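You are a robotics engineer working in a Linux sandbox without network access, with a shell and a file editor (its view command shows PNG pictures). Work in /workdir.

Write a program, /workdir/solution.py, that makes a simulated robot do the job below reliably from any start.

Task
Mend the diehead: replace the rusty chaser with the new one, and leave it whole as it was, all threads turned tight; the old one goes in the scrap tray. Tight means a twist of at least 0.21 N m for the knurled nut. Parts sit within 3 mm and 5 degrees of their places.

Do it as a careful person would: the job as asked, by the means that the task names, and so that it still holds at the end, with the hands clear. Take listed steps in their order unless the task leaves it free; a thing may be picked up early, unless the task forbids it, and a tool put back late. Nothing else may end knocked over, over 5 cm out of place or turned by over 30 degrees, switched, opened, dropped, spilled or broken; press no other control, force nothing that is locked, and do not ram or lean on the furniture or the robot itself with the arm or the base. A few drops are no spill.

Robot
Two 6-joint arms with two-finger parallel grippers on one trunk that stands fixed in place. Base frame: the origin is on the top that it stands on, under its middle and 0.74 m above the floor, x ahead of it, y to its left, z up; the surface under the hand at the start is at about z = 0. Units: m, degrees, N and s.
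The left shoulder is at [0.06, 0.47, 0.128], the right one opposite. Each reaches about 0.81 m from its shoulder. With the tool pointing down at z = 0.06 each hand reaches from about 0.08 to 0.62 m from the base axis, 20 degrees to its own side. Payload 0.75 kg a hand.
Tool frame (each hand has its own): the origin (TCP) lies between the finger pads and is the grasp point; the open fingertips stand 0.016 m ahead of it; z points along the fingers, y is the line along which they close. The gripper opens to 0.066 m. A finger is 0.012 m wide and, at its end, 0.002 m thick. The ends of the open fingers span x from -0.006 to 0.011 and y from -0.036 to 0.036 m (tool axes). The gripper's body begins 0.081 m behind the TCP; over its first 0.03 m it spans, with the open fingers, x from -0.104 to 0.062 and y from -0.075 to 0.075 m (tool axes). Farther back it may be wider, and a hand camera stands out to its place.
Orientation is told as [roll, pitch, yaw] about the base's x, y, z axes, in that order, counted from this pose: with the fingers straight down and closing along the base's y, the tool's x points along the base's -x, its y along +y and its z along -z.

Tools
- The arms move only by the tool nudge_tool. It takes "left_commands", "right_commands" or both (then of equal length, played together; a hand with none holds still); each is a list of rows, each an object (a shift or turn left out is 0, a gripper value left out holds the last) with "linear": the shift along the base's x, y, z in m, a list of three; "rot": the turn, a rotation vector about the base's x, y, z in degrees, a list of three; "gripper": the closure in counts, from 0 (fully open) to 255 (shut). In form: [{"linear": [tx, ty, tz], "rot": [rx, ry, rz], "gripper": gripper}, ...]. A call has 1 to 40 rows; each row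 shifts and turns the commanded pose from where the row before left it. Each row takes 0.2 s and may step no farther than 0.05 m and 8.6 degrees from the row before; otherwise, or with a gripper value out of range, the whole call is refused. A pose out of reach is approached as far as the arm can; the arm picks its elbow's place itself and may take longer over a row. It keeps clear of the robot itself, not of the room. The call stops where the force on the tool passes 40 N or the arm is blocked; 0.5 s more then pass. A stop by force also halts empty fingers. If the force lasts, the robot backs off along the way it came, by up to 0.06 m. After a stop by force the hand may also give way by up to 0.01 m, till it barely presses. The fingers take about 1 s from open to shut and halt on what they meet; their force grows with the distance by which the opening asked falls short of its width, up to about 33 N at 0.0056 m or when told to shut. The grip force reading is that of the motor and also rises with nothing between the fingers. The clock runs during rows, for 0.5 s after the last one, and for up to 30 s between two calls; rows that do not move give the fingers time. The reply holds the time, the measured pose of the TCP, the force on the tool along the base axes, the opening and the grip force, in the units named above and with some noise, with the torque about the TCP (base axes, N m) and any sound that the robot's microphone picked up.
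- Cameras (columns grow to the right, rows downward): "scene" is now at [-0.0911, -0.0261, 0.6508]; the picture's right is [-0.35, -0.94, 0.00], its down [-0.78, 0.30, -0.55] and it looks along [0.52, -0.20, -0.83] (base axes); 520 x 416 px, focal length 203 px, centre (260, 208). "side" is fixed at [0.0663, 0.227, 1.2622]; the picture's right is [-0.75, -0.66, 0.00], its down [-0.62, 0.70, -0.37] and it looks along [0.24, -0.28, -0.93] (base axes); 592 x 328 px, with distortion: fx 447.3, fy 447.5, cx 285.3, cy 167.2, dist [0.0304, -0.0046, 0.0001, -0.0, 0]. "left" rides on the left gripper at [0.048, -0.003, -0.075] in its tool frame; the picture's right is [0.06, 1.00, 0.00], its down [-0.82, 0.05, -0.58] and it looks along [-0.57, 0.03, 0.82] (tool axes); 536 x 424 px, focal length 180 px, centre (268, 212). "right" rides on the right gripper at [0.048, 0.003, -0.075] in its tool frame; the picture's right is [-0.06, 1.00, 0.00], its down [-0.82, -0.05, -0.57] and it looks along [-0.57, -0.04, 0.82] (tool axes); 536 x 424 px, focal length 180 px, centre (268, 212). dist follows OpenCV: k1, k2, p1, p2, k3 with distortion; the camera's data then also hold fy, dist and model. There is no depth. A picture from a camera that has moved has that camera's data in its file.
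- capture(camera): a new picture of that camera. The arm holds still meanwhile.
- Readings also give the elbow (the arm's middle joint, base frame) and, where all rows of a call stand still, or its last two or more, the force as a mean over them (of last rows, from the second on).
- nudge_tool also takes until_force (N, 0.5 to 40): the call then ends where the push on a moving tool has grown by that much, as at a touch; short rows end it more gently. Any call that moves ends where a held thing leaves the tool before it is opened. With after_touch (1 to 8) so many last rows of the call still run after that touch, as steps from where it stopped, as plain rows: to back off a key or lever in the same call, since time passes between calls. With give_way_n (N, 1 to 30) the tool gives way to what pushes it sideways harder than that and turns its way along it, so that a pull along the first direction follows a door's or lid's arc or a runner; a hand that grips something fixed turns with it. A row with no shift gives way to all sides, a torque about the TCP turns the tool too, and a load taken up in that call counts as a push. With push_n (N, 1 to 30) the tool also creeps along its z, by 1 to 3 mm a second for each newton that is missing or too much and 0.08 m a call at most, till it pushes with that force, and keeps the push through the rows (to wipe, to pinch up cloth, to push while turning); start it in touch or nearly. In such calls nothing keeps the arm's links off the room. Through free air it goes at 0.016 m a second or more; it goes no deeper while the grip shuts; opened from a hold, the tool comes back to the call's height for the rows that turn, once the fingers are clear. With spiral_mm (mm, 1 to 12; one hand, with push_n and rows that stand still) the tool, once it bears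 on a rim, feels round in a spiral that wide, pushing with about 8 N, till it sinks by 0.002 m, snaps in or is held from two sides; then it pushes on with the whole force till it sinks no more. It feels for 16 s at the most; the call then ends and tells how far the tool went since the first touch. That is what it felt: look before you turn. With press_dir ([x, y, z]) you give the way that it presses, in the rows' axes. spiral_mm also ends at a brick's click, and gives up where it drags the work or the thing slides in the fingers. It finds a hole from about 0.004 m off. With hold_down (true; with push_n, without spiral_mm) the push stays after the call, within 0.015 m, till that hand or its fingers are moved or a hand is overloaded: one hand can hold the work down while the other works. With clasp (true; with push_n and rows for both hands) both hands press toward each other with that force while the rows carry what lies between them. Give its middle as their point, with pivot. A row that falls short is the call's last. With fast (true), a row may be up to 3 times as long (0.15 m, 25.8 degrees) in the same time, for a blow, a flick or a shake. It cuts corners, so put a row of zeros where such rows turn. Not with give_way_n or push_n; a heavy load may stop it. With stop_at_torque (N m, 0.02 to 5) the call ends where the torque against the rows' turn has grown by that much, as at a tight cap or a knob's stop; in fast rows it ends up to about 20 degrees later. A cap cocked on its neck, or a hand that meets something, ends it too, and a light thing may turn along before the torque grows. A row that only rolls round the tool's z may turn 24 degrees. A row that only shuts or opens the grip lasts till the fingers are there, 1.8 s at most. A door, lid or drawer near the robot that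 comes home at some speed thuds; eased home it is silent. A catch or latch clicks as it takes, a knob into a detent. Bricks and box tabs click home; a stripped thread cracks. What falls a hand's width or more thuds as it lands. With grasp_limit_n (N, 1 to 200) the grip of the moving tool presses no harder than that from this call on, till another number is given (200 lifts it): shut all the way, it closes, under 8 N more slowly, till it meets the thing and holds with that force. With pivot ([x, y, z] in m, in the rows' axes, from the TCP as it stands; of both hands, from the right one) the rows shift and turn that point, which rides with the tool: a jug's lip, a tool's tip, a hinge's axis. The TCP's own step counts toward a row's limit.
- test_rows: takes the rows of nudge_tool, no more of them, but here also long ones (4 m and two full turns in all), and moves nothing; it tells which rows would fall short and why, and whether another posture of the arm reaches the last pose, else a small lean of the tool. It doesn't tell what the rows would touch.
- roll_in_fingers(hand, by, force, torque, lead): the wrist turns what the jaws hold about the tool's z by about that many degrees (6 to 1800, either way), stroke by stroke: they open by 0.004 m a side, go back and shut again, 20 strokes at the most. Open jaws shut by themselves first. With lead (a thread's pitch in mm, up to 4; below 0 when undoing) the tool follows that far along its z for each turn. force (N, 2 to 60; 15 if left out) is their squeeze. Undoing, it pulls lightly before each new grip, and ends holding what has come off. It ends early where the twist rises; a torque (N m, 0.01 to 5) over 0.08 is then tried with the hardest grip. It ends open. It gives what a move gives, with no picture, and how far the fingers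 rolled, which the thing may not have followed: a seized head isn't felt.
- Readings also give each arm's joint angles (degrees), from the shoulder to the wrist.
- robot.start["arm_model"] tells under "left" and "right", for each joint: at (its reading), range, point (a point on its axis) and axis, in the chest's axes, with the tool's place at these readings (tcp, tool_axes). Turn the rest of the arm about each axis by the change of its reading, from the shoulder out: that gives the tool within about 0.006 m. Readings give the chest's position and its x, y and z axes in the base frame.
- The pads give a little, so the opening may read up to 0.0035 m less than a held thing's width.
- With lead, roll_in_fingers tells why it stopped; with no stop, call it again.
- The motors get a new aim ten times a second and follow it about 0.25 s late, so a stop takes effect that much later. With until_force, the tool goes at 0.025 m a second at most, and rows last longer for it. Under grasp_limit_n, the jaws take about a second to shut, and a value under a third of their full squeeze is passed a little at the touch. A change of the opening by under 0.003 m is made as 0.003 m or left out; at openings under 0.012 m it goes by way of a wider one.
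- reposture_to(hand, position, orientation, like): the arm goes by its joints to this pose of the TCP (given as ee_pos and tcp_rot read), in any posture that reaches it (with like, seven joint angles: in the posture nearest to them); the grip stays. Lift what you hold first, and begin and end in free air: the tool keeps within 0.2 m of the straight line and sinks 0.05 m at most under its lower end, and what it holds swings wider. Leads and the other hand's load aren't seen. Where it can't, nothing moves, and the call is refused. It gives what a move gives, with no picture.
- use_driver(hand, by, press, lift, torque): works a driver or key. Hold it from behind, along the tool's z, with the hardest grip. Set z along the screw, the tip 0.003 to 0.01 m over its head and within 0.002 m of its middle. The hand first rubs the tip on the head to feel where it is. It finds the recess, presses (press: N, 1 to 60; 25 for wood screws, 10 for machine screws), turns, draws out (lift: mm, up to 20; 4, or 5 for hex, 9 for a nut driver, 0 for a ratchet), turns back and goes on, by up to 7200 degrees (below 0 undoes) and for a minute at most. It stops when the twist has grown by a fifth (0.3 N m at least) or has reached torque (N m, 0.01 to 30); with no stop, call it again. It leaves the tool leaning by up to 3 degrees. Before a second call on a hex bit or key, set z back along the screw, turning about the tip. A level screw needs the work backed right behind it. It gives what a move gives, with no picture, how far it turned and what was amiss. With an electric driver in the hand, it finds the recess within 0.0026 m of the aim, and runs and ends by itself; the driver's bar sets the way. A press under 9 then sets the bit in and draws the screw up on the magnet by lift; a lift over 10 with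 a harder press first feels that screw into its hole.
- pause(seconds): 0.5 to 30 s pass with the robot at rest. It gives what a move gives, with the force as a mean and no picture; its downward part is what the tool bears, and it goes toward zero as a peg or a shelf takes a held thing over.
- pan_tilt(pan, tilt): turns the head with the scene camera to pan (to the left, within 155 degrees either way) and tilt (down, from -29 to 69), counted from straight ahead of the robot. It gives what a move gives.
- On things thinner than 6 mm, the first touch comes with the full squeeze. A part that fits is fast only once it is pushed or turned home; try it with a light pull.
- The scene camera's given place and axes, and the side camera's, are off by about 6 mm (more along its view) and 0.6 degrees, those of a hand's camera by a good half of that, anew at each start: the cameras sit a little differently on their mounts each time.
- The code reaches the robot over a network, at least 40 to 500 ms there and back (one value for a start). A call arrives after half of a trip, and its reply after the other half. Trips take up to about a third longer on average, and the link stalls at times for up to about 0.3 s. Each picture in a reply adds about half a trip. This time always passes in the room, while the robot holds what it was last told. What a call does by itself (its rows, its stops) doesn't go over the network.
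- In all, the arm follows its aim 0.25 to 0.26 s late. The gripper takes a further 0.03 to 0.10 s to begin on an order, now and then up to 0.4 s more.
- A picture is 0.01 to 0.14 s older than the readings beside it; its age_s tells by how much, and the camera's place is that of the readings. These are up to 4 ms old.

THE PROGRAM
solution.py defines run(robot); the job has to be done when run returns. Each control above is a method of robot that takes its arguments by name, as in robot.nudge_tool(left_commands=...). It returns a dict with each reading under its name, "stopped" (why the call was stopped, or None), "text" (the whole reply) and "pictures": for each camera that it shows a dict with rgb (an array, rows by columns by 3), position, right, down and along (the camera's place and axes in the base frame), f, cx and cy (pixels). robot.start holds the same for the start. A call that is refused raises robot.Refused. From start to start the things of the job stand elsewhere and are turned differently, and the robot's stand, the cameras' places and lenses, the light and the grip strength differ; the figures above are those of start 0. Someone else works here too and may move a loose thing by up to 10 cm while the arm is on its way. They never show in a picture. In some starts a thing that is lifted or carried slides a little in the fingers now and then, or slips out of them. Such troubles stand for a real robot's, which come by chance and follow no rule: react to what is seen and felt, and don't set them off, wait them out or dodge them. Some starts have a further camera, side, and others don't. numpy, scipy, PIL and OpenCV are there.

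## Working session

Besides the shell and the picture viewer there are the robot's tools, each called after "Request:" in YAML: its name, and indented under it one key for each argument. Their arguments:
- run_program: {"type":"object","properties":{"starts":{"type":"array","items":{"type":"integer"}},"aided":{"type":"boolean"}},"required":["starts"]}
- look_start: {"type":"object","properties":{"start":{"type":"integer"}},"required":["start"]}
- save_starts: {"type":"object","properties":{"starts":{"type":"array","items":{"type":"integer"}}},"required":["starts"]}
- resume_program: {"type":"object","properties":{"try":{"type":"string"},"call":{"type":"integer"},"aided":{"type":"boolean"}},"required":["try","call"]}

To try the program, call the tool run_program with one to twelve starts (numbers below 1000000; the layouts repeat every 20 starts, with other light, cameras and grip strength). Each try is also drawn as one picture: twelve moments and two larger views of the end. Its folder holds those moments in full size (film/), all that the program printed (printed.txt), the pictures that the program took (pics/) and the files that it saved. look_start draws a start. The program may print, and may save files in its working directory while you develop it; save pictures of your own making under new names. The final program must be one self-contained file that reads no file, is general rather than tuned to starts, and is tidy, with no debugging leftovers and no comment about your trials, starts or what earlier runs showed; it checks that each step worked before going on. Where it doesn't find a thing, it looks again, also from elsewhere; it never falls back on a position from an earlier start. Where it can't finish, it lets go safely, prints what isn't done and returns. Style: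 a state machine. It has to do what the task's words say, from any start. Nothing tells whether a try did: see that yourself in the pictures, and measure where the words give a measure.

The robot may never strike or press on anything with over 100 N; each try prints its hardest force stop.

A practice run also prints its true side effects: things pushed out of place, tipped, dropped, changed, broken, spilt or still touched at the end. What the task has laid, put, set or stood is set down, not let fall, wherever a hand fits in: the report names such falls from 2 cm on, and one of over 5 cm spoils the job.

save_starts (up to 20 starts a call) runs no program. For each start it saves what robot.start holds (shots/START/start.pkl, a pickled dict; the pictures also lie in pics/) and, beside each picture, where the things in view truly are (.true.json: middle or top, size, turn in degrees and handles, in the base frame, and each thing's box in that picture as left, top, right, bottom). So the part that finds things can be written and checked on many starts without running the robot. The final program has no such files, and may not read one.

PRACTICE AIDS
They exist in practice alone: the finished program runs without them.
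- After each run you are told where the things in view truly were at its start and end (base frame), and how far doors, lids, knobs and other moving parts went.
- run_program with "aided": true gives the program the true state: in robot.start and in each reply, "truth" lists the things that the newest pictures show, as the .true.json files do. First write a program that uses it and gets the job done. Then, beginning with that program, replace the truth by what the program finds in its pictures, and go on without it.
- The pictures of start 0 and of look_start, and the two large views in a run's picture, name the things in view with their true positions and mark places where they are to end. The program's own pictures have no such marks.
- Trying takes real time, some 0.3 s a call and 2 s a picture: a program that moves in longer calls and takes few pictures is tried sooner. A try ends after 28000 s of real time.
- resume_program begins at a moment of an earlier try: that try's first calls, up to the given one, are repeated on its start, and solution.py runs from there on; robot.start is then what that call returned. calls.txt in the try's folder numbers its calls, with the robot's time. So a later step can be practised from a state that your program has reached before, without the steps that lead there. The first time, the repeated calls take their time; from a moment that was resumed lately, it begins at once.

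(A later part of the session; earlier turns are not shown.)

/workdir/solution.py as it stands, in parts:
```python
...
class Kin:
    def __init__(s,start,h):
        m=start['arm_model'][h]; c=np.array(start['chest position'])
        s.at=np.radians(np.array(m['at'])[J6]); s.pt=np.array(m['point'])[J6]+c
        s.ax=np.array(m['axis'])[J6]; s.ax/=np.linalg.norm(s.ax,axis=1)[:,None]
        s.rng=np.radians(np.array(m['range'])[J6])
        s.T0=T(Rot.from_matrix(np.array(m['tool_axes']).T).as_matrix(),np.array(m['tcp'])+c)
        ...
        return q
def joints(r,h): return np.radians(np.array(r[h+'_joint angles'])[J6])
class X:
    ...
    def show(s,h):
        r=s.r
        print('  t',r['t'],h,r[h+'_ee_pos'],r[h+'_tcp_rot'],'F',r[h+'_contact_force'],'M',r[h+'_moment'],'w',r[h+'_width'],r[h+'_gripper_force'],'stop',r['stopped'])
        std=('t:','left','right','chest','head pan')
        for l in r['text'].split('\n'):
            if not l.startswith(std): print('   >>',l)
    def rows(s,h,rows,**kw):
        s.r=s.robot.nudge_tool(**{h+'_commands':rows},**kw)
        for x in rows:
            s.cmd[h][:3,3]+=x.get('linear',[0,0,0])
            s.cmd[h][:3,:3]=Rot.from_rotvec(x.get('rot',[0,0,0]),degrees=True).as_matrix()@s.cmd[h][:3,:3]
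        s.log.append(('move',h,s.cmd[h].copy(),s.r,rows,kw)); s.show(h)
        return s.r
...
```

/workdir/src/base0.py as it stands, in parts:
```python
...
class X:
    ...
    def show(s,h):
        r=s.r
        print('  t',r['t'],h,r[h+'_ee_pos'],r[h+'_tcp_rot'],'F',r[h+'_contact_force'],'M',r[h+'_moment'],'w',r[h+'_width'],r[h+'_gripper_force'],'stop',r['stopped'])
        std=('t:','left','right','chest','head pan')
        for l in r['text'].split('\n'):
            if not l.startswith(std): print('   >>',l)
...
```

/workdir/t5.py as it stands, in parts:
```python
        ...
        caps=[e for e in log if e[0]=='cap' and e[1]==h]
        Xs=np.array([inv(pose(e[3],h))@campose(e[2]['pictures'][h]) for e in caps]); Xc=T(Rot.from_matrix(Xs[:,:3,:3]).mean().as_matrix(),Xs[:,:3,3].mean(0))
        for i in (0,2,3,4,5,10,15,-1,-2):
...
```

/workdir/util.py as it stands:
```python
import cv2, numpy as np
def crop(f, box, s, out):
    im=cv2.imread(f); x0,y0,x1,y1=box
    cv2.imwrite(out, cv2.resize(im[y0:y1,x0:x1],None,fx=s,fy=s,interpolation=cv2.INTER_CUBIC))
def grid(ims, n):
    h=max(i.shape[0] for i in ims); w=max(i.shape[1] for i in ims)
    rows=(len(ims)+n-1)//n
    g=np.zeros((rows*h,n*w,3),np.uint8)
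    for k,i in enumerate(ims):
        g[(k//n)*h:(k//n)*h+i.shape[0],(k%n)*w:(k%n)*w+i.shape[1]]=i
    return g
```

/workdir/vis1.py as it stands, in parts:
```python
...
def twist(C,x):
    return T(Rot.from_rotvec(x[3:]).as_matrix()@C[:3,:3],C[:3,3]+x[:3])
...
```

```bash
cd /workdir; cat > src/a_geom.py <<'E'
import cv2
import numpy as np
from scipy.spatial.transform import Rotation

# ---------------------------------------------------------------- geometry

UP = np.array([0.0, 0.0, 1.0])
FINGERS_DOWN = np.diag([-1.0, 1.0, -1.0])


def frame(rot=None, pos=(0.0, 0.0, 0.0)):
    m = np.eye(4)
    if rot is not None:
        m[:3, :3] = rot
    m[:3, 3] = pos
    return m


def inverse(m):
    return frame(m[:3, :3].T, -m[:3, :3].T @ m[:3, 3])


def apply(m, points):
    return np.asarray(points, float) @ m[:3, :3].T + m[:3, 3]


def turn(vector):
    return cv2.Rodrigues(np.asarray(vector, float))[0]


def turn_of(rot):
    return Rotation.from_matrix(rot).as_rotvec()


def nudged(m, twist):
    """The pose m, shifted by twist[:3] and turned about its own origin by twist[3:]."""
    return frame(turn(twist[3:]) @ m[:3, :3], m[:3, 3] + twist[:3])


def gap(a, b):
    """The twist that takes pose b to pose a."""
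    return np.r_[a[:3, 3] - b[:3, 3], turn_of(a[:3, :3] @ b[:3, :3].T)]


def raised(m, dz):
    return frame(m[:3, :3], m[:3, 3] + dz * UP)


def upright(x, y, z=0.0, yaw=0.0):
    return frame(turn(UP * yaw), (x, y, z))


def pointing_down(x, y, z, yaw=0.0):
    return frame(turn(UP * yaw) @ FINGERS_DOWN, (x, y, z))


def yaw_of(m):
    return np.arctan2(-m[0, 1], m[1, 1])


def tilt_of(m):
    return np.arccos(min(1.0, abs(m[2, 2])))


def wrap(angle, period=2 * np.pi):
    return (angle + period / 2) % period - period / 2


def norm(v):
    return float(np.linalg.norm(v))


def ramp(x, low, high):
    return np.clip((x - low) / (high - low), 0.0, 1.0)


class Chain:
    """Nominal kinematics of one arm, in the base frame."""

    JOINTS = [0, 1, 3, 4, 5, 6]

    def __init__(self, start, side):
        model = start["arm_model"][side]
        chest = frame(np.array(start["chest axes"], float).T, start["chest position"])
        self.at = np.radians(model["at"])[self.JOINTS]
        self.limits = np.radians(model["range"])[self.JOINTS]
        self.points = apply(chest, model["point"])[self.JOINTS]
        axes = np.array(model["axis"])[self.JOINTS] @ chest[:3, :3].T
        self.axes = axes / np.linalg.norm(axes, axis=1)[:, None]
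        tool = Rotation.from_matrix(np.array(model["tool_axes"]).T).as_matrix()
        self.tool = chest @ frame(tool, model["tcp"])

    def forward(self, q):
        """Tool pose and Jacobian at the joint angles q."""
        m, axes, points = np.eye(4), np.zeros((6, 3)), np.zeros((6, 3))
        for j in range(6):
            axes[j] = m[:3, :3] @ self.axes[j]
            points[j] = m[:3, :3] @ self.points[j] + m[:3, 3]
            rot = turn(self.axes[j] * (q[j] - self.at[j]))
            m = m @ frame(rot, self.points[j] - rot @ self.points[j])
        m = m @ self.tool
        return m, np.vstack([np.cross(axes, m[:3, 3] - points).T, axes.T])

    def solve(self, goal, q):
        """Joint angles near q for a tool pose, or None if there are none."""
        q = np.array(q, float)
        for _ in range(40):
            m, jac = self.forward(q)
            error = gap(goal, m)
            if np.abs(error).max() < 1e-5:
                return q
            step = np.linalg.solve(jac.T @ jac + 1e-5 * np.eye(6), jac.T @ error)
            q += step * min(1.0, 0.4 / np.abs(step).max())
            q[2] = max(q[2], 0.25)
        return None

    def refine(self, pose, q):
        """Coarse joint readings, sharpened by the finer reading of the tool's pose."""
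        m, jac = self.forward(q)
        weight = np.array([1e8] * 3 + [1e6] * 3)
        lhs = jac.T @ (weight[:, None] * jac) + 3e5 * np.eye(6)
        return q + np.linalg.solve(lhs, jac.T @ (weight * gap(pose, m)))

E
cat > src/b_vision.py <<'E'

# ---------------------------------------------------------------- pictures

MAT_COLOUR = np.array([95.0, 130.0, 103.0])


def likeness(kind, rgb):
    """How much (0 to 1) balanced colours look like a material."""
    r, g, b = rgb[..., 0], rgb[..., 1], rgb[..., 2]
    total = r + g + b + 20
    if kind == "red":
        return ramp((r - 1.55 * g) / total, -0.03, 0.06) * ramp(r, 25, 45)
    if kind == "blue":
        return ramp((b - np.maximum(g, r)) / total, 0.02, 0.08)
    if kind == "brass":
        return (ramp((g - b) / total, 0.05, 0.1) * ramp((r - g) / total, 0.0, 0.04)
                * ramp(g / (r + 1), 0.45, 0.6) * ramp(total, 150, 230))
    if kind == "steel":
        return ramp(-(abs(r - g) + abs(g - b)) / total, -0.09, -0.045) * ramp(total, 150, 230)
    return ramp(-total, -130, -80)


class Picture:
    """A camera picture whose colours are balanced on the green bench mat."""

    def __init__(self, shot):
        rgb = shot["rgb"].astype(np.float32)
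        r, g, b = rgb[::3, ::3].reshape(-1, 3).T
        mat = (g > 1.12 * r) & (g > 1.03 * b) & (g > 40) & (r > 0.5 * g) & (b > 0.5 * g)
        if mat.sum() > 200:
            rgb *= (MAT_COLOUR / [np.median(c[mat]) for c in (r, g, b)]).astype(np.float32)
        self.rgb = rgb
        self.f = shot["f"]
        self.centre = np.array([shot["cx"], shot["cy"]]) - 0.5
        axes = np.array([shot["right"], shot["down"], shot["along"]]).T
        self.read_pose = frame(Rotation.from_matrix(axes).as_matrix(), shot["position"])
        self.pose = self.read_pose

    def project(self, points):
        local = (np.asarray(points) - self.pose[:3, 3]) @ self.pose[:3, :3]
        return self.f * local[..., :2] / np.maximum(local[..., 2:], 1e-3) + self.centre

    def on_plane(self, pixels, z):
        """Where the rays through these pixels meet the level plane at height z."""
        flat = (np.asarray(pixels, float) - self.centre) / self.f
        rays = np.concatenate([flat, np.ones_like(flat[..., :1])], axis=-1) @ self.pose[:3, :3].T
        return self.pose[:3, 3] + rays * (z - self.pose[2, 3]) / np.minimum(rays[..., 2:], -1e-3)

    def sample(self, pixels):
        pixels = pixels.astype(np.float32)
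        return cv2.remap(self.rgb, pixels[..., 0], pixels[..., 1], cv2.INTER_LINEAR,
                         borderMode=cv2.BORDER_REPLICATE)

    def within(self, pixels, margin=4):
        return ((pixels > margin) & (pixels < np.array(self.rgb.shape[1::-1]) - 1 - margin)).all(-1)

    def find_edges(self, pixels, normals, kinds, reach):
        """Along each outward normal, the offset at which the material ends, and whether it does."""
        steps = np.arange(-reach - 4, reach + 4.01, 0.5)
        profile = self.sample(pixels[:, None] + steps[None, :, None] * normals[:, None])
        inside = np.zeros(profile.shape[:2])
        for kind in set(kinds):
            inside[kinds == kind] = likeness(kind, profile[kinds == kind])

        def window(values, first, last):
            return np.mean([values[:, 8 + k:len(steps) - 8 + k] for k in range(first, last + 1)], axis=0)

        contrast = np.linalg.norm(window(profile, 1, 2) - window(profile, -2, -1), axis=2)
        beyond = window(inside, 2, 6) * np.where(kinds == "steel", 0.4, 0.95)[:, None]
        score = (window(inside, -6, -2) * (1 - beyond) * np.sqrt(np.minimum(contrast, 60))
                 * (1 + contrast / 500) * (contrast > 8) * np.exp(-0.5 * (steps[8:-8] / (0.8 * reach)) ** 2))
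        rows, best = np.arange(len(pixels)), score.argmax(axis=1)
        near = profile[rows[:, None], best[:, None] + 8 + np.arange(-5, 6)]
        first = near[:, :2].mean(axis=1)
        change = near[:, -2:].mean(axis=1) - first
        share = ((near - first[:, None]) * change[:, None]).sum(2) / ((change ** 2).sum(1)[:, None] + 1e-6)
        offsets = steps[8:-8][best] + 0.5 * (5.5 - np.clip(share, 0, 1).sum(axis=1))
        return offsets, (score[rows, best] > 1.0) & self.within(pixels + offsets[:, None] * normals)


# ---------------------------------------------------------------- models of the parts

def ring(radius, z, count, x=0.0, y=0.0):
    angles = np.linspace(0, 2 * np.pi, count, endpoint=False)
    out = np.c_[np.cos(angles), np.sin(angles), np.zeros(count)]
    return np.array([x, y, z]) + radius * out, out


def oblong(half_x, half_y, z, spacing):
    points, normals = [], []
    for out, half, span in (((1, 0), half_x, half_y), ((-1, 0), half_x, half_y),
                            ((0, 1), half_y, half_x), ((0, -1), half_y, half_x)):
        out = np.array([*out, 0.0])
        along = np.linspace(-1, 1, int(2 * span / spacing) + 2)[1:-1, None] * span
        points.append(out * half + along * np.cross(UP, out) + z * UP)
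        normals.append(np.tile(out, (len(along), 1)))
    return np.vstack(points), np.vstack(normals)


class Shape:
    """Level outlines that a camera can find, and the upright solids that hide things.

    An outline is (points, outward normals, material, depth); where the wall under it
    faces the camera, its silhouette lies lower by that depth.
    """

    def __init__(self, outlines, cylinders=(), boxes=()):
        self.points = np.vstack([o[0] for o in outlines])
        self.normals = np.vstack([o[1] for o in outlines])
        self.kinds = np.concatenate([[o[2]] * len(o[0]) for o in outlines])
        self.depths = np.concatenate([[o[3]] * len(o[0]) for o in outlines])
        self.cylinders, self.boxes = cylinders, boxes

    def edges(self, eye):
        """Points, tangents and outward directions of the outlines as seen from eye."""
        facing = ((eye - self.points) * self.normals).sum(axis=1) > 0
        return (self.points - np.outer(facing * self.depths, UP), np.cross(UP, self.normals), self.normals)

    def hides(self, eye, points):
        """Whether the solids stand between the eye and each point."""
        ray = eye - points
        ray[np.abs(ray) < 1e-9] = 1e-9
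        hidden = np.zeros(len(points), bool)
        for x, y, radius, low, high in self.cylinders:
            rel = points[:, :2] - (x, y)
            a, b = (ray[:, :2] ** 2).sum(1), (rel * ray[:, :2]).sum(1)
            square = b * b - a * ((rel ** 2).sum(1) - radius ** 2)
            root = np.sqrt(np.maximum(square, 0))
            levels = np.sort((np.array([low, high]) - points[:, 2:]) / ray[:, 2:], axis=1)
            enter = np.maximum((-b - root) / a, levels[:, 0])
            leave = np.minimum((-b + root) / a, levels[:, 1])
            hidden |= (square > 0) & (leave > np.maximum(enter, 0.015))
        for low, high in self.boxes:
            ends = np.sort([(np.array(low) - points) / ray, (np.array(high) - points) / ray], axis=0)
            hidden |= ends[1].min(axis=1) > np.maximum(ends[0].max(axis=1), 0.015)
        return hidden


class Fingers:
    """The straight silhouette edges of the two fingers at an opening, in the tool frame."""

    LINES = np.array([[[0.01829, 0.0236, -0.03429], [0.00797, 0.00197, 0.01614]],
                      [[0.00773, -0.00012, 0.01505], [-0.00038, -0.00004, 0.01544]],
                      [[-0.00195, 0.00014, 0.01442], [-0.02567, 0.00671, -0.05124]]])

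    def __init__(self, width):
        self.lines = [(self.LINES + (0, width / 2, 0)) * (1, side, 1) for side in (1, -1)]
        points, tangents, outward = [], [], []
        for side, lines in zip((1, -1), self.lines):
            for (a, b), shares in zip(lines, (np.linspace(0.05, 0.95, 20), np.linspace(0.3, 0.7, 4),
                                              np.linspace(0.05, 0.95, 24))):
                points.append(a + shares[:, None] * (b - a))
                tangents.append(np.tile((b - a) / norm(b - a), (len(shares), 1)))
                outward.append(tangents[-1] * side)
        self.points, self.tangents, self.sense = np.vstack(points), np.vstack(tangents), np.vstack(outward)
        self.kinds = np.array(["dark"] * len(self.points))

    def edges(self, eye):
        return self.points, self.tangents, np.cross(self.points - eye, self.sense)

    def hides(self, eye, points):
        return np.zeros(len(points), bool)

    def shadow(self, picture, tool):
        """Mask of the pixels that the fingers cover, with a small margin."""
        mask = np.zeros(picture.rgb.shape[:2], np.uint8)
        for side, lines in zip((1, -1), self.lines):
            outer, tip, inner, root = picture.project(apply(tool, [lines[0, 0], *lines[1], lines[2, 1]]))
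            bulge = outer + (0, -12)
            corners = [bulge + (600 * side, -30), bulge, outer, tip, inner, inner + 3 * (root - inner),
                       root + (600 * side, 600)]
            cv2.fillPoly(mask, [np.round(corners).astype(np.int32)], 1)
        return cv2.dilate(mask, cv2.getStructuringElement(cv2.MORPH_ELLIPSE, (7, 7))) > 0


class Part:
    """A shape at a pose: in the die head's frame or, if held, in the tool's."""

    def __init__(self, shape, pose, spread=None, held=False):
        self.shape, self.pose, self.held = shape, pose, held
        self.spread = None if spread is None else np.maximum(spread, 1e-6)
        self.shown = self.matched = 0

    @property
    def share(self):
        """The share of its outline in view that was found in the last picture."""
        return self.matched / max(self.shown, 1)

E
cat > src/c_hand.py <<'E'

# ---------------------------------------------------------------- one calibrated hand

class Hand:
    """An arm with its camera, calibrated into the die head's frame from what it sees.

    The filter's state holds the arm's place (3), joint offsets (5), sag under its weight (3),
    the camera's mounting error (6) and a small remainder (6) that fades as the arm moves.
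    """

    SPREAD = np.r_[0.012, 0.012, 0.06, 0.015, 0.015, 0.04, 0.03, 0.02, 0.03, 0.04, 0.05,
                   [0.004] * 3, [0.006] * 3, [0.0006] * 3, [0.003] * 3]
    DEAD_BAND = np.radians([0.17, 0.62, 0.38, 0.45, 0.25, 0.13])

    def __init__(self, link, side, origin):
        self.link, self.side, self.origin = link, side, origin
        self.chain = Chain(link.reading, side)
        self.state = np.zeros(len(self.SPREAD))
        self.cov = np.diag(self.SPREAD ** 2)
        self.band = self.DEAD_BAND.copy()
        self.play = np.zeros(6)
        self.mounts = []
        self.last_look = self.q

    # ---- readings

    def read(self, name):
        return self.link.reading[f"{self.side}_{name}"]

    @property
    def read_pose(self):
        rot = Rotation.from_euler("xyz", self.read("tcp_rot"), degrees=True).as_matrix()
        return frame(rot @ FINGERS_DOWN, self.read("ee_pos"))

    @property
    def q(self):
        return self.chain.refine(self.read_pose, np.radians(self.read("joint angles"))[Chain.JOINTS])

    @property
    def width(self):
        return self.read("width")

    @property
    def pose(self):
        return self.tool_at(self.q, self.state)

    # ---- calibrated kinematics

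    def placement(self, state):
        shoulder = self.chain.points[0]
        return inverse(self.origin) @ frame(turn(UP * state[2]), shoulder + (*state[:2], 0)) @ frame(None, -shoulder)

    def bend(self, q, state):
        m, jac = self.chain.forward(q)
        lever = -(jac[2] + np.cross(jac[3:].T, -0.1 * m[:3, 2])[:, 2])
        return np.r_[0, state[3:8]] + lever * np.r_[0, state[8:10], 0, state[10], 0]

    def tool_at(self, q, state):
        return nudged(self.placement(state) @ self.chain.forward(q + self.bend(q, state))[0], state[17:])

    def joints_for(self, goal, q):
        """The joint readings at which the tool truly is at goal, or None."""
        bent = self.chain.solve(inverse(self.placement(self.state)) @ nudged(goal, -self.state[17:]), q)
        if bent is None:
            return None
        return bent - self.bend(bent - self.bend(bent, self.state), self.state)

    # ---- seeing

    def look(self, parts, reach=6, picture=None):
        """Take a picture and fit the calibration and the loose parts' poses to its edges."""
        picture = picture or self.link.capture(self.side)
        self.mounts.append(inverse(self.read_pose) @ picture.read_pose)
        mount = frame(Rotation.from_matrix([m[:3, :3] for m in self.mounts]).mean().as_matrix(),
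                      np.median([m[:3, 3] for m in self.mounts], axis=0))
        q = self.chain.refine(picture.read_pose @ inverse(mount), self.q)
        keep = np.ones(len(self.state))
        keep[17:] = 0.9 * np.exp(-norm(q - self.last_look) / 0.5)
        self.last_look = q
        self.state = self.state * keep
        self.cov = self.cov * np.outer(keep, keep) + np.diag((1 - keep ** 2) * self.SPREAD ** 2)

        def poses(state):
            tool = self.tool_at(q, state)
            return tool, tool @ nudged(mount, state[11:17])

        self.state, self.cov = fit(picture, poses, self.state, self.cov, parts, Fingers(self.width), reach)
        return picture

    # ---- moving

    def send(self, rows, **options):
        return self.link.call("nudge_tool", **{f"{self.side}_commands": rows}, **options)

    def follow(self, path, rest=1, grip=None, **options):
        """Go through true tool poses, leading each joint by its friction's dead band."""
        start = q = self.q
        play = self.play.copy()
        aim = self.chain.forward(q + play * self.band)[0]
        rows = []
        for pose in path:
            goal = self.joints_for(pose, q)
            if goal is None:
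                raise Trouble(f"the {self.side} hand can't reach {np.round(pose[:3, 3], 3)}")
            moves = np.abs(goal - q) > 0.12 * self.band
            play = np.where(moves, np.sign(goal - q), play)
            q = np.where(moves, goal, q)
            target = self.chain.forward(q + play * self.band)[0]
            step = gap(target, aim)
            count = int(max(norm(step[:3]) / 0.049, norm(step[3:]) / 0.149)) + 1
            rows += [{"linear": list(step[:3] / count), "rot": list(np.degrees(step[3:]) / count)}] * count
            aim = target
        rows += [{"linear": [0.0, 0.0, 0.0]}] * rest
        if grip is not None:
            rows = [{**row, "gripper": counts(grip)} for row in rows]
        for first in range(0, len(rows), 40):
            reply = self.send(rows[first:first + 40], **options)
            if reply["stopped"]:
                break
        moved = self.q - start
        lag = (q - start - moved) / self.band
        self.play = np.where(np.abs(moved) > 0.3 * self.band, play, np.clip(play + lag, -1, 1))
        return reply

    def move(self, goal, step=0.03, **options):
        """A straight line to a true tool pose."""
        here = self.pose
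        way = gap(goal, here)
        ends = self.joints_for(goal, self.q)
        count = int(max(norm(way[:3]) / step, norm(way[3:]) / 0.14)) + 1
        return self.follow([nudged(here, way * k / count) for k in range(1, count + 1)], **options)

    def settle(self, goal, tolerance=0.0006, tries=6):
        """Small corrections till the tool rests at goal."""
        for _ in range(tries):
            error = gap(goal, self.pose)
            if norm(error[:2]) < tolerance and abs(error[2]) < 2 * tolerance and norm(error[3:]) < 20 * tolerance:
                return True
            self.move(goal)
        return False

    def jaws(self, width, **options):
        return self.send([{"gripper": counts(width)}], **options)


def counts(width):
    return int(np.clip(round(255 * (1 - width / 0.066)), 0, 255))


def fit(picture, poses, state, cov, parts, fingers, reach):
    """Iterated Kalman update of a hand's calibration and of loose parts from one picture's edges."""
    parts = [*parts, Part(fingers, np.eye(4), held=True)]
    loose = [part for part in parts if part.spread is not None]
    size = len(state)
    prior = np.zeros((size + 6 * len(loose),) * 2)
    prior[:size, :size] = np.linalg.inv(cov)
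    prior[size:, size:] = np.diag(np.concatenate([[]] + [part.spread ** -2.0 for part in loose]))
    first = {part: part.pose for part in loose}
    x = np.zeros(len(prior))
    reaches = [reach] * (2 if reach > 8 else 1) + [r for r in (16, 10, 6, 4, 2.5) if r < reach] + [2, 2]
    for reach in reaches:
        tool, picture.pose = poses(state + x[:size])
        bumped = [poses(state + x[:size] + 1e-5 * e) for e in np.eye(size)]
        by_tool = np.array([gap(t, tool) for t, _ in bumped]).T / 1e-5
        by_camera = np.array([gap(c, picture.pose) for _, c in bumped]).T / 1e-5
        picture.covered = fingers.shadow(picture, tool)
        eye = picture.pose[:3, 3]
        placed = [tool @ part.pose if part.held else part.pose for part in parts]
        blocks = []
        for part, place in zip(parts, placed):
            points, tangents, outward = part.shape.edges(apply(inverse(place), eye))
            points, tangents, outward = apply(place, points), tangents @ place[:3, :3].T, outward @ place[:3, :3].T
            pixels = picture.project(points)
            normals = (picture.project(points + 1e-4 * tangents) - pixels)[:, ::-1] * (1, -1)
            normals *= np.sign(((picture.project(points + 1e-4 * outward) - pixels) * normals).sum(1))[:, None]
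            normals /= np.linalg.norm(normals, axis=1)[:, None] + 1e-12
            shown = picture.within(pixels)
            if part.shape is not fingers:
                at = np.round(pixels[shown]).astype(int)
                shown[shown] = ~picture.covered[at[:, 1], at[:, 0]]
                for other, where in zip(parts, placed):
                    back = inverse(where)
                    shown &= ~other.shape.hides(apply(back, eye), apply(back, points + 3e-4 * outward))
            part.shown, part.matched = int(shown.sum()), 0
            if not shown.any():
                continue
            points, pixels, normals = points[shown], pixels[shown], normals[shown]
            offsets, found = picture.find_edges(pixels, normals, part.shape.kinds[shown], reach)
            part.matched = int((found & (np.abs(offsets) < 1.0)).sum())
            points, pixels, normals, offsets = points[found], pixels[found], normals[found], offsets[found]
            slope = np.stack([((picture.project(points + 1e-6 * e) - pixels) * normals).sum(1) / 1e-6
                              for e in np.eye(3)], axis=1)
            jac = np.zeros((len(points), len(x)))
            jac[:, :size] = -np.c_[slope, np.cross(points - eye, slope)] @ by_camera
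            if part.held:
                jac[:, :size] += np.c_[slope, np.cross(points - tool[:3, 3], slope)] @ by_tool
            if part in loose:
                axes = tool[:3, :3] if part.held else np.eye(3)
                column = size + 6 * loose.index(part)
                jac[:, column:column + 6] = np.c_[slope @ axes, np.cross(points - place[:3, 3], slope) @ axes]
            noise = 2.0 if part.shape is fingers else 0.8
            blocks.append((jac / noise, offsets / noise, np.full(len(offsets), noise)))
        if not blocks:
            return state, cov
        jac, offsets, noise = (np.concatenate(b) for b in zip(*blocks))
        step = np.zeros(len(x))
        for scale in (1.0, 0.6, 0.35, 0.25, 0.2):
            cut = max(0.4, reach * scale)
            weight = 1 / (1 + ((offsets - jac @ step) * noise / cut) ** 2) / max(1.0, cut) ** 2
            information = jac.T @ (weight[:, None] * jac) + prior
            step = np.linalg.solve(information, jac.T @ (weight * offsets) - prior @ x)
        x += step
        for k, part in enumerate(loose):
            part.pose = nudged(first[part], x[size + 6 * k:size + 6 * k + 6])
    picture.pose = poses(state + x[:size])[1]
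    return state + x[:size], np.linalg.inv(information)[:size, :size]


class Trouble(Exception):
    """A step didn't work."""


class Link:
    """The robot's controls and its newest readings."""

    def __init__(self, robot):
        self.robot, self.reading = robot, robot.start

    def call(self, name, **arguments):
        self.reading = getattr(self.robot, name)(**arguments)
        return self.reading

    def capture(self, camera):
        return Picture(self.robot.capture(camera=camera)["pictures"][camera])

E
cat > src/dbg.py <<'E'

# ---- development only
import pickle, os, sys, time, traceback
np.set_printoptions(precision=4, suppress=True, linewidth=200)
LOG = open('dbg.txt', 'w')
REC = []
NCALL = [0]
TRUTH = [None]
def say(*a):
    print(*a, file=LOG, flush=True)
def brief(r, h):
    return f"t={r['t']} {h[0]} {r[h+'_ee_pos']} {r[h+'_tcp_rot']} F{r[h+'_contact_force']} M{r[h+'_moment']} w={r[h+'_width']} g={r[h+'_gripper_force']}"
class Spy:
    def __init__(s, robot):
        s.r = robot; s.start = robot.start; s.Refused = robot.Refused
    def __getattr__(s, name):
        def f(**kw):
            NCALL[0] += 1
            r = getattr(s.r, name)(**kw)
            if name == 'capture':
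                TRUTH[0] = r.get('truth', TRUTH[0])
                return r
            if 't' not in r:
                say(f'  [{NCALL[0]}]', name, r['text']); return r
            h = kw.get('hand') or ('left' if 'left_commands' in kw else 'right')
            o = {k: v for k, v in kw.items() if not k.endswith('commands') and k != 'hand'}
            say(f'  [{NCALL[0]}]', name[:5], len(kw.get(h + '_commands', [])), o or '', brief(r, h), r['stopped'] or '')
            for l in r['text'].split('\n'):
                if l and not l.startswith(('t:', 'left', 'right', 'chest', 'head pan')): say('     >>', l)
            return r
        return f
def draw(picture, parts, tool, scale=2):
    im = cv2.resize(np.clip(picture.rgb[:, :, ::-1], 0, 255).astype(np.uint8), None, fx=scale, fy=scale, interpolation=cv2.INTER_CUBIC)
    for p in parts:
        pl = tool @ p.pose if p.held else p.pose
        pts = apply(pl, p.shape.edges(apply(inverse(pl), picture.pose[:3, 3]))[0])
        for u in picture.project(pts):
            if abs(u).max() < 2000: cv2.circle(im, tuple(np.round((u + .5) * scale - .5).astype(int)), 1, (255, 255, 0) if p.spread is None else (255, 0, 255), -1)
    return im
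_look = Hand.look
def look(self, parts, *a, **k):
    before = self.pose
    pre = dict(state=self.state.copy(), cov=self.cov.copy(), last=self.last_look.copy(), parts=[(p.shape.name, p.pose.copy(), p.spread, p.held) for p in parts])
    pic = _look(self, parts, *a, **k)
    d = gap(self.pose, before)
    say(f'  [{NCALL[0]}] look {self.side[0]} at', (self.pose[:3, 3] * 1000).round(1), np.degrees(turn_of(self.pose[:3, :3] @ FINGERS_DOWN)).round(1), 'd', (d[:3] * 1000).round(1), np.degrees(d[3:]).round(2), ' '.join(f'{p.shape.name}:{p.matched}/{p.shown}' for p in parts))
    for p in parts:
        if p.spread is not None:
            w = self.pose @ p.pose if p.held else p.pose
            say('       ', p.shape.name, (w[:3, 3] * 1000).round(1), 'axis', np.degrees(w[:2, 2]).round(1), 'yaw %.1f' % np.degrees(yaw_of(w)), ('in hand ' + str((p.pose[:3, 3] * 1000).round(1)) + str(np.degrees(p.pose[:2, 2]).round(1))) if p.held else '')
    os.makedirs('dbg', exist_ok=True)
    cv2.imwrite(f'dbg/{NCALL[0]:04d}.jpg', draw(pic, parts, self.pose), [cv2.IMWRITE_JPEG_QUALITY, 80])
    pickle.dump(dict(pre, side=self.side, origin=self.origin, rgb=np.clip(pic.rgb, 0, 255).astype(np.uint8), f=pic.f, centre=pic.centre, pose=pic.pose, read_pose=pic.read_pose, tool=self.pose, covered=np.packbits(pic.covered), reading={k: v for k, v in self.link.reading.items() if k not in ('pictures', 'text')}, truth=TRUTH[0], post=self.state, postparts=[p.pose for p in parts]), open(f'dbg/{NCALL[0]:04d}.pkl', 'wb'))
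    return pic
Hand.look = look
def truth(origin, names=('nut', 'cover', 'guide', 'chaser')):
    for t in TRUTH[0] or []:
        if any(n in t['name'] for n in names) and 'centre' in t:
            say('    T', t['name'], (apply(inverse(origin), t['centre']) * 1000).round(0), 'yaw', t.get('yaw'), 'tilt', t.get('tilt'))
E
cat > src/b2_shapes.py <<'E'

BODY = Shape([(*oblong(0.0718, 0.0718, 0.0093, 0.005), "blue", 0.0093)], cylinders=[(0, 0, 0.057, 0.009, 0.05)])
COVER = Shape([(*ring(0.0581, 0.0051, 100), "red", 0.0042)],
              cylinders=[(0, 0, 0.057, 0.001, 0.005), (0, 0, 0.026, 0.0, 0.021)])
bore, outward = ring(0.017, 0.0277, 36)
GUIDE = Shape([(*ring(0.025, 0.0277, 50), "brass", 0.0), (bore, -outward, "brass", 0.0)],
              cylinders=[(0, 0, 0.0245, 0.018, 0.0275)])
NUT = Shape([(*ring(0.015, 0.04, 40), "steel", 0.0)],
            cylinders=[(0, 0, 0.0148, 0.026, 0.0398), (0, 0, 0.009, 0.0, 0.03)])
for name_ in ('BODY','COVER','GUIDE','NUT'): globals()[name_].name=name_
E
cat > src/e2.py <<'E'
def run(robot):
    c=[t['centre'] for t in robot.start['truth'] if t['name']=='die head cover'][0]
    link=Link(Spy(robot)); origin=upright(c[0],c[1])
    H={s:Hand(link,s,origin) for s in('left','right')}
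    parts=[Part(BODY,np.eye(4)),Part(COVER,upright(0,0,0.06)),Part(GUIDE,upright(0,0,0.063)),Part(NUT,upright(0,0.045,0.066)),Part(NUT,upright(0,-0.045,0.066))]
    H['left'].move(inverse(origin)@pointing_down(0.2,0.3,0.25))
    h=H['right']
    h.move(pointing_down(-0.02,-0.02,0.19)); h.look(parts,24)
    h.move(pointing_down(0,-0.045,0.15,0.8)); h.look(parts,10)
    G=pointing_down(0,-0.045,0.135,0)
    h.move(G); h.look(parts); say(h.settle(G)); h.look(parts)
    G=pointing_down(0,-0.045,0.111,0)
    h.move(G,step=0.012,grip=0.045); say(h.settle(G)); h.look(parts)
    say(h.state)
    h.jaws(0,grasp_limit_n=15); h.look(parts); truth(origin)
    h.jaws(0.04,grasp_limit_n=200); h.look(parts)
    for i in range(3):
        r=link.call('roll_in_fingers',hand='right',by=-360,force=30,lead=-1.5)
        parts[4].spread=np.array([.002,.002,.005,.01,.01,1e-6])
        h.look(parts); truth(origin)
E
cat src/a_geom.py src/b_vision.py src/b2_shapes.py src/c_hand.py src/dbg.py src/e2.py > solution.py
```

```text
(no output)
```

Request:
run_program:
  starts: [0]
  aided: true

```text
start 0: the program ran to its end; ended at 156 s after 32 calls; force stops 0; side effects: none; picture: runs/004_start0/film.png
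truly, at the start (base frame, m): chaser middle [0.381, -0.091, 0.045], turned -45.0 degrees; chaser middle [0.381, -0.043, 0.045], turned 45.0 degrees; new chaser middle [0.265, -0.078, 0.015], turned -21.0 degrees; die head cover middle [0.357, -0.067, 0.07], turned -90.0 degrees; pipe guide middle [0.357, -0.067, 0.077], turned -90.0 degrees; knurled nut middle [0.357, -0.022, 0.086], turned -90.0 degrees; knurled nut middle [0.357, -0.112, 0.086], turned -90.0 degrees; scrap tray top [0.405, -0.219, 0.004], turned 15.0 degrees; stop rod middle [0.424, 0.15, 0.059], turned -90.0 degrees; taper shank middle [0.337, 0.19, 0.047], turned -90.0 degrees; planet pin middle [0.25, 0.135, 0.036], turned -90.0 degrees; planet pin middle [0.25, 0.182, 0.036], turned -90.0 degrees; sun gear spindle middle [0.424, 0.23, 0.058], turned -90.0 degrees; scrap tray middle [0.405, -0.219, 0.015], turned 15.0 degrees; planet pin middle [0.25, 0.229, 0.036], turned -90.0 degrees; blue banded die middle [0.27, -0.36, 0.011], turned -90.0 degrees
truly, at the end (base frame, m): chaser middle [0.381, -0.091, 0.045], turned -45.0 degrees; new chaser middle [0.265, -0.078, 0.015], turned -21.0 degrees; die head cover middle [0.357, -0.067, 0.071], turned -90.0 degrees; pipe guide middle [0.357, -0.067, 0.077], turned -69.0 degrees; knurled nut middle [0.357, -0.022, 0.086], turned -90.0 degrees; knurled nut middle [0.357, -0.112, 0.09], turned -87.0 degrees; rusty chaser middle [0.333, -0.043, 0.045], turned 135.0 degrees; scrap tray top [0.405, -0.219, 0.004], turned 15.0 degrees; scrap tray middle [0.405, -0.219, 0.015], turned 15.0 degrees; planet pin middle [0.25, 0.229, 0.036], turned -90.0 degrees; rod buffer middle [0.25, 0.282, 0.023], turned -90.0 degrees; thrust collar middle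 [0.25, 0.338, 0.016], turned -90.0 degrees; planet pin middle [0.25, 0.182, 0.036], turned -90.0 degrees; flanged bush middle [0.25, 0.396, 0.021], turned -90.0 degrees; red banded die middle [0.344, -0.36, 0.007], turned -90.0 degrees; stop rod middle [0.424, 0.15, 0.059], turned -90.0 degrees
```

```bash
cd /workdir; cat runs/004_start0/dbg.txt; cat > show.py <<'E'
import sys,glob
from util import *
# show.py run n1,n2.. [cols] [x0,y0,x1,y1] [scale]
run=glob.glob(f'runs/{sys.argv[1]}')[0]
fs=sorted(glob.glob(run+'/dbg/*.jpg'))
a=sys.argv[2]
if '-' in a:
    lo,hi=map(int,a.split('-')); fs=[f for f in fs if lo<=int(f[-8:-4])<=hi]
else: fs=[f'{run}/dbg/{int(k):04d}.jpg' for k in a.split(',')]
cols=int(sys.argv[3]) if len(sys.argv)>3 else 3
box=[2*int(v) for v in sys.argv[4].split(',')] if len(sys.argv)>4 else [268,0,804,560]
sc=float(sys.argv[5]) if len(sys.argv)>5 else 1
ims=[]
for f in fs:
    im=cv2.imread(f)[box[1]:box[3],box[0]:box[2]].copy()
    if sc!=1: im=cv2.resize(im,None,fx=sc,fy=sc,interpolation=cv2.INTER_AREA if sc<1 else cv2.INTER_CUBIC)
    cv2.putText(im,f[-8:-4],(4,16),0,0.6,(0,255,255),2); ims.append(im)
cv2.imwrite('v/a.png',grid(ims,cols))
E
python3 show.py 004_start0 20-40
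```

```text
  [1] nudge 10  t=2.6 l [0.1989, 0.3026, 0.2566] [-0.5, -0.5, -0.1] F[1.3, -2.0, 0.9] M[-0.07, -0.04, -0.03] w=0.066 g=0.0 
  [2] nudge 5  t=4.3 r [0.338, -0.0902, 0.1855] [-0.5, 0.1, 0.1] F[-3.5, -3.8, -1.5] M[0.05, -0.03, 0.02] w=0.066 g=0.1 
  [3] look r at [-15.7 -24.8 185.4] [-3.3 -1.7  1.7] d [ 3.3 -1.6 -0.1] [-2.74 -1.81  1.65] BODY:57/63 COVER:70/70 GUIDE:86/86 NUT:28/28 NUT:39/40
  [4] nudge 7  t=6.9 r [0.3528, -0.1077, 0.1493] [4.6, -0.1, 43.2] F[3.7, 4.7, -0.1] M[-0.09, 0.04, 0.02] w=0.066 g=0.1 
  [5] look r at [ -1.5 -42.9 148. ] [ 1.   1.3 45.3] d [-0.  -0.4 -0.3] [-0.08 -0.05 -0.06] BODY:63/70 COVER:77/82 GUIDE:66/69 NUT:18/18 NUT:40/40
  [6] nudge 7  t=9.3 r [0.3537, -0.1107, 0.1375] [1.6, 0.9, -1.6] F[3.2, 4.2, 0.2] M[-0.05, 0.11, 0.02] w=0.066 g=0.1 
  [7] look r at [ -0.4 -45.5 136.5] [-1.3 -0.8  0.6] d [-0.   0.3 -0.3] [ 0.01 -0.    0.04] BODY:51/56 COVER:63/65 GUIDE:68/68 NUT:31/31 NUT:40/40
  [8] nudge 2  t=10.8 r [0.3535, -0.1099, 0.1351] [3.1, 2.1, -2.6] F[3.7, 4.1, 0.8] M[-0.1, 0.07, 0.01] w=0.066 g=0.0 
  [9] nudge 2  t=11.9 r [0.3548, -0.1112, 0.138] [2.2, 1.2, -1.9] F[0.0, -1.0, -1.8] M[0.08, -0.02, 0.0] w=0.066 g=0.0 
  [10] nudge 2  t=12.9 r [0.3547, -0.109, 0.1358] [3.5, 2.1, -2.4] F[3.0, 3.6, -0.3] M[-0.09, 0.02, 0.0] w=0.066 g=0.1 
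  [11] nudge 2  t=14.0 r [0.3548, -0.111, 0.1375] [2.3, 1.3, -2.0] F[1.2, 1.6, 0.0] M[-0.02, 0.04, 0.04] w=0.066 g=0.1 
  [12] nudge 2  t=15.1 r [0.3539, -0.1085, 0.136] [3.4, 2.0, -2.5] F[3.0, 4.2, 0.9] M[-0.08, 0.03, 0.0] w=0.066 g=0.0 
  [13] nudge 2  t=16.2 r [0.3551, -0.1121, 0.1363] [2.3, 1.6, -2.2] F[-0.1, 0.3, -0.2] M[0.02, 0.02, 0.0] w=0.066 g=0.1 
False
  [14] look r at [  0.9 -47.  135. ] [-0.5 -0.1  0. ] d [ 0.1 -0.  -0. ] [-0.01  0.02  0.01] BODY:53/59 COVER:62/64 GUIDE:66/66 NUT:35/35 NUT:40/40
  [15] nudge 4  t=18.0 r [0.3522, -0.1088, 0.1108] [3.3, 1.8, -2.2] F[-0.3, 0.4, 1.2] M[-0.1, 0.02, 0.04] w=0.0451 g=0.0 
  [16] nudge 2  t=19.1 r [0.3568, -0.1124, 0.112] [2.3, 1.5, -2.6] F[-2.3, -3.5, -0.8] M[0.09, -0.02, 0.01] w=0.0451 g=0.0 
  [17] nudge 2  t=20.2 r [0.3509, -0.1077, 0.1103] [3.1, 2.0, -2.3] F[3.2, 3.5, 0.0] M[-0.1, 0.01, -0.01] w=0.0451 g=0.1 
  [18] nudge 2  t=21.3 r [0.3571, -0.1125, 0.1116] [2.5, 1.2, -2.3] F[1.4, 0.8, -1.7] M[0.13, -0.03, -0.03] w=0.0451 g=0.1 
  [19] nudge 2  t=22.4 r [0.352, -0.1075, 0.1143] [3.2, 2.1, -2.8] F[-1.1, -0.5, -2.6] M[0.06, -0.11, 0.0] w=0.0451 g=0.1 
  [20] nudge 2  t=23.5 r [0.358, -0.1123, 0.1124] [2.6, 1.0, -2.3] F[2.4, 2.6, 0.4] M[-0.07, 0.07, 0.01] w=0.0451 g=0.1 
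  [21] nudge 2  t=24.6 r [0.3516, -0.1089, 0.1126] [3.1, 2.3, -2.4] F[1.3, 3.6, -0.1] M[0.05, -0.12, 0.02] w=0.0451 g=0.1 
False
  [22] look r at [ -2.8 -43.7 111.2] [0.3 0.7 0. ] d [0.1 0.1 0.1] [ 0.01  0.02 -0.01] BODY:52/54 COVER:58/59 GUIDE:51/51 NUT:20/20 NUT:40/40
[ 0.0053  0.0019  0.0219  0.0003  0.0016 -0.0543  0.0178 -0.008  -0.0006  0.0046  0.0006  0.0039  0.0032 -0.005   0.001  -0.0004  0.0008  0.      0.0001 -0.     -0.0003 -0.0001 -0.0003]
  [23] nudge 1 {'grasp_limit_n': 15} t=26.8 r [0.3521, -0.1102, 0.1126] [3.0, 2.3, -2.6] F[4.2, 4.7, 0.9] M[-0.25, 0.11, 0.02] w=0.029 g=12.8 
  [24] look r at [ -2.4 -45.1 111.3] [ 0.2  0.7 -0.2] d [-0.1 -0.1  0. ] [ 0.   -0.01  0.  ] BODY:52/54 COVER:53/54 GUIDE:47/47 NUT:19/19 NUT:25/26
    T chaser [ 24. -24.  45.] yaw -45.0 tilt 0
    T chaser [24. 24. 45.] yaw 45.0 tilt 0
    T new chaser [-92. -11.  15.] yaw -21.0 tilt 0
    T die head cover [ 0.  0. 70.] yaw -90.0 tilt 0
    T pipe guide [ 0.  0. 77.] yaw -90.0 tilt 0
    T knurled nut [ 0. 45. 86.] yaw -90.0 tilt 0
    T knurled nut [  0. -45.  86.] yaw -90.0 tilt 0
  [25] nudge 1 {'grasp_limit_n': 200} t=28.2 r [0.3507, -0.1095, 0.1126] [3.0, 2.4, -2.6] F[1.3, 1.6, 0.2] M[0.07, -0.08, -0.04] w=0.0401 g=0.1 
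  [26] look r at [ -3.7 -44.4 111.2] [ 0.2  0.8 -0.2] d [ 0.1  0.  -0.1] [-0.   -0.01 -0.  ] BODY:52/55 COVER:56/57 GUIDE:41/41 NUT:17/17 NUT:40/40
  [27] roll_ 0 {'by': -360, 'force': 30, 'lead': -1.5} t=67.8 r [0.3633, -0.1213, 0.1079] [-0.9, -2.1, 174.5] F[2.4, -5.7, 1.3] M[-0.16, 0.09, 0.04] w=0.0646 g=0.1 
     >> fingers rolled: -360.0
     >> strokes: 3
  [28] look r at [  9.7 -56.8 106.5] [  0.8   2.8 177. ] d [ 0.7 -0.7 -0.4] [0.02 0.08 0.08] BODY:60/64 COVER:62/64 GUIDE:12/33 NUT:1/1 NUT:39/40
        NUT [  0.1 -45.6  67.5] axis [-0.1 -0. ] yaw 0.0 
    T chaser [ 24. -24.  45.] yaw -45.0 tilt 0
    T new chaser [-92. -11.  15.] yaw -21.0 tilt 0
    T die head cover [ 0.  0. 71.] yaw -90.0 tilt 1
    T pipe guide [ 0.  1. 78.] yaw -69.0 tilt 2
    T knurled nut [ 0. 45. 86.] yaw -90.0 tilt 0
    T knurled nut [  0. -45.  87.] yaw -88.0 tilt 0
  [29] roll_ 0 {'by': -360, 'force': 30, 'lead': -1.5} t=115.0 r [0.3504, -0.1102, 0.1176] [-1.2, -2.1, -177.4] F[-0.9, -1.4, -0.7] M[0.1, -0.09, -0.01] w=0.0658 g=0.0 
     >> fingers rolled: -360.0
     >> strokes: 3
  [30] look r at [ -2.7 -45.2 116.5] [  -1.2   -2.8 -175. ] d [0.4 0.6 0.4] [-0.07  0.11 -0.01] BODY:53/55 COVER:62/64 GUIDE:65/65 NUT:35/35 NUT:39/40
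        NUT [  0.1 -45.2  68.7] axis [-0. -0.] yaw 0.0 
    T chaser [ 24. -24.  45.] yaw -45.0 tilt 0
    T new chaser [-92. -11.  15.] yaw -21.0 tilt 0
    T die head cover [ 0.  0. 71.] yaw -90.0 tilt 0
    T pipe guide [ 0.  0. 77.] yaw -69.0 tilt 0
    T knurled nut [ 0. 45. 86.] yaw -90.0 tilt 0
    T knurled nut [  0. -45.  89.] yaw -87.0 tilt 0
    T rusty chaser [-24.  24.  45.] yaw 135.0 tilt 0
  [31] roll_ 0 {'by': -360, 'force': 30, 'lead': -1.5} t=155.6 r [0.3536, -0.1099, 0.1193] [-0.4, -1.7, -179.3] F[-0.4, -1.3, -0.9] M[0.08, 0.0, -0.01] w=0.0658 g=0.0 
     >> fingers rolled: -360.0
     >> strokes: 3
  [32] look r at [  0.4 -44.8 118.3] [  -0.5   -4.  -176.9] d [-0.2  0.  -0.1] [-0.07  0.02  0.01] BODY:54/56 COVER:62/64 GUIDE:63/63 NUT:27/27 NUT:40/40
        NUT [  0.3 -45.2  70.3] axis [ 0. -0.] yaw -0.0 
    T chaser [ 24. -24.  45.] yaw -45.0 tilt 0
    T new chaser [-92. -11.  15.] yaw -21.0 tilt 0
    T die head cover [ 0.  0. 71.] yaw -90.0 tilt 0
    T pipe guide [ 0.  0. 77.] yaw -69.0 tilt 0
    T knurled nut [ 0. 45. 86.] yaw -90.0 tilt 0
    T knurled nut [  0. -45.  90.] yaw -87.0 tilt 0
    T rusty chaser [-24.  24.  45.] yaw 135.0 tilt 0
```

View /workdir/v/a.png

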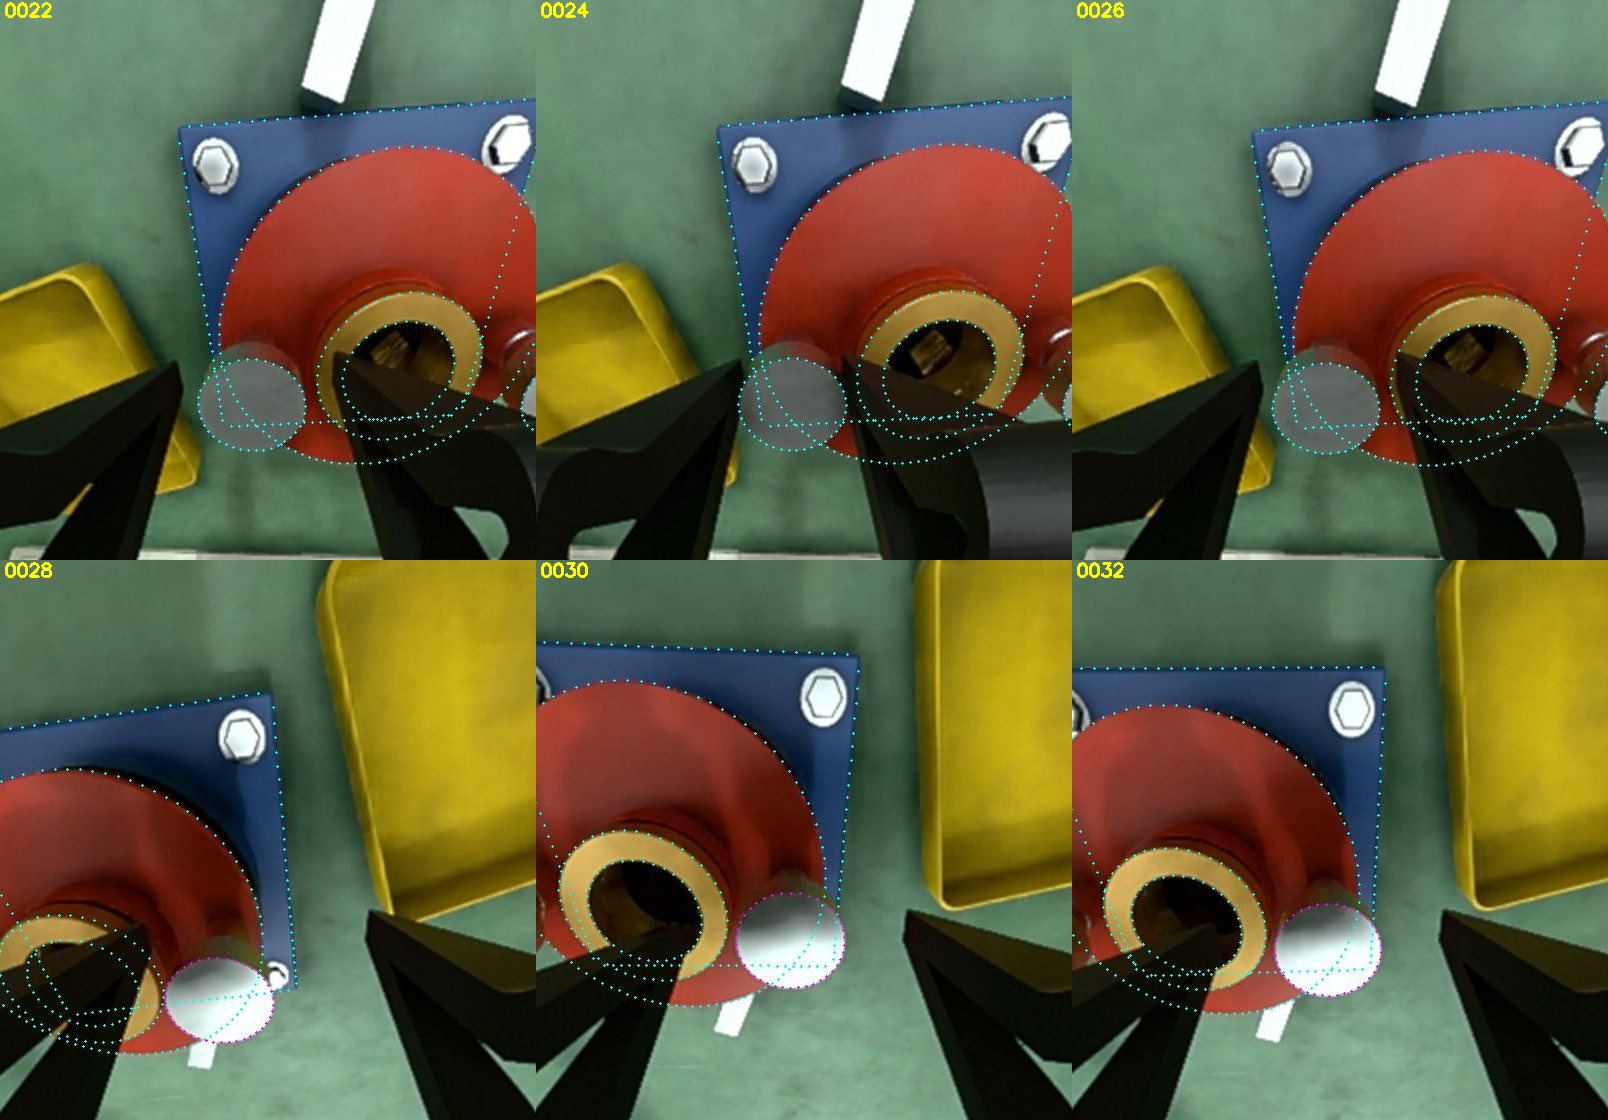

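```bash
cd /workdir; cat > src/e3.py <<'E'
def run(robot):
    link=Link(Spy(robot)); origin=np.eye(4)
    rng=np.random.default_rng(1); out=[]
    for side,y in (('right',-0.1),('left',0.1)):
        h=Hand(link,side,origin); h.band*=1e-9
        h.move(pointing_down(0.33,y*1.5,0.16))
        qc=h.chain.solve(pointing_down(0.33,y*1.5,0.16),h.q)
        def go(q,n=1,rest=1):
            nonlocal qc
            step=gap(h.chain.forward(q)[0],h.chain.forward(qc)[0]); qc=q.copy()
            h.send([{"linear": list(step[:3]/n), "rot": list(np.degrees(step[3:])/n)}]*n+[{"linear":[0,0,0]}]*rest)
            out.append((side,qc.copy(),h.q,n,rest))
        q0=qc.copy()
        for j in range(5 if side=='right' else 0):
            for a in (2,1.7,1.4,1.1,0.8,0.5,0.2,1.4,0.2,-2,0):
                q=q0.copy(); q[j]+=np.radians(a); go(q)
        for i in range(50):
            go(q0+np.radians(rng.uniform(-1,1,6)*[0.5,1.2,1,1,1,0.5]),n=1 if i<25 else 3)
        for i in range(3): go(qc,rest=4)
        h.move(pointing_down(0.25,y*3,0.22))
    pickle.dump(out,open('sysid.pkl','wb'))
E
cat src/a_geom.py src/b_vision.py src/b2_shapes.py src/c_hand.py src/dbg.py src/e3.py > solution.py
```

```text
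(no output)
```

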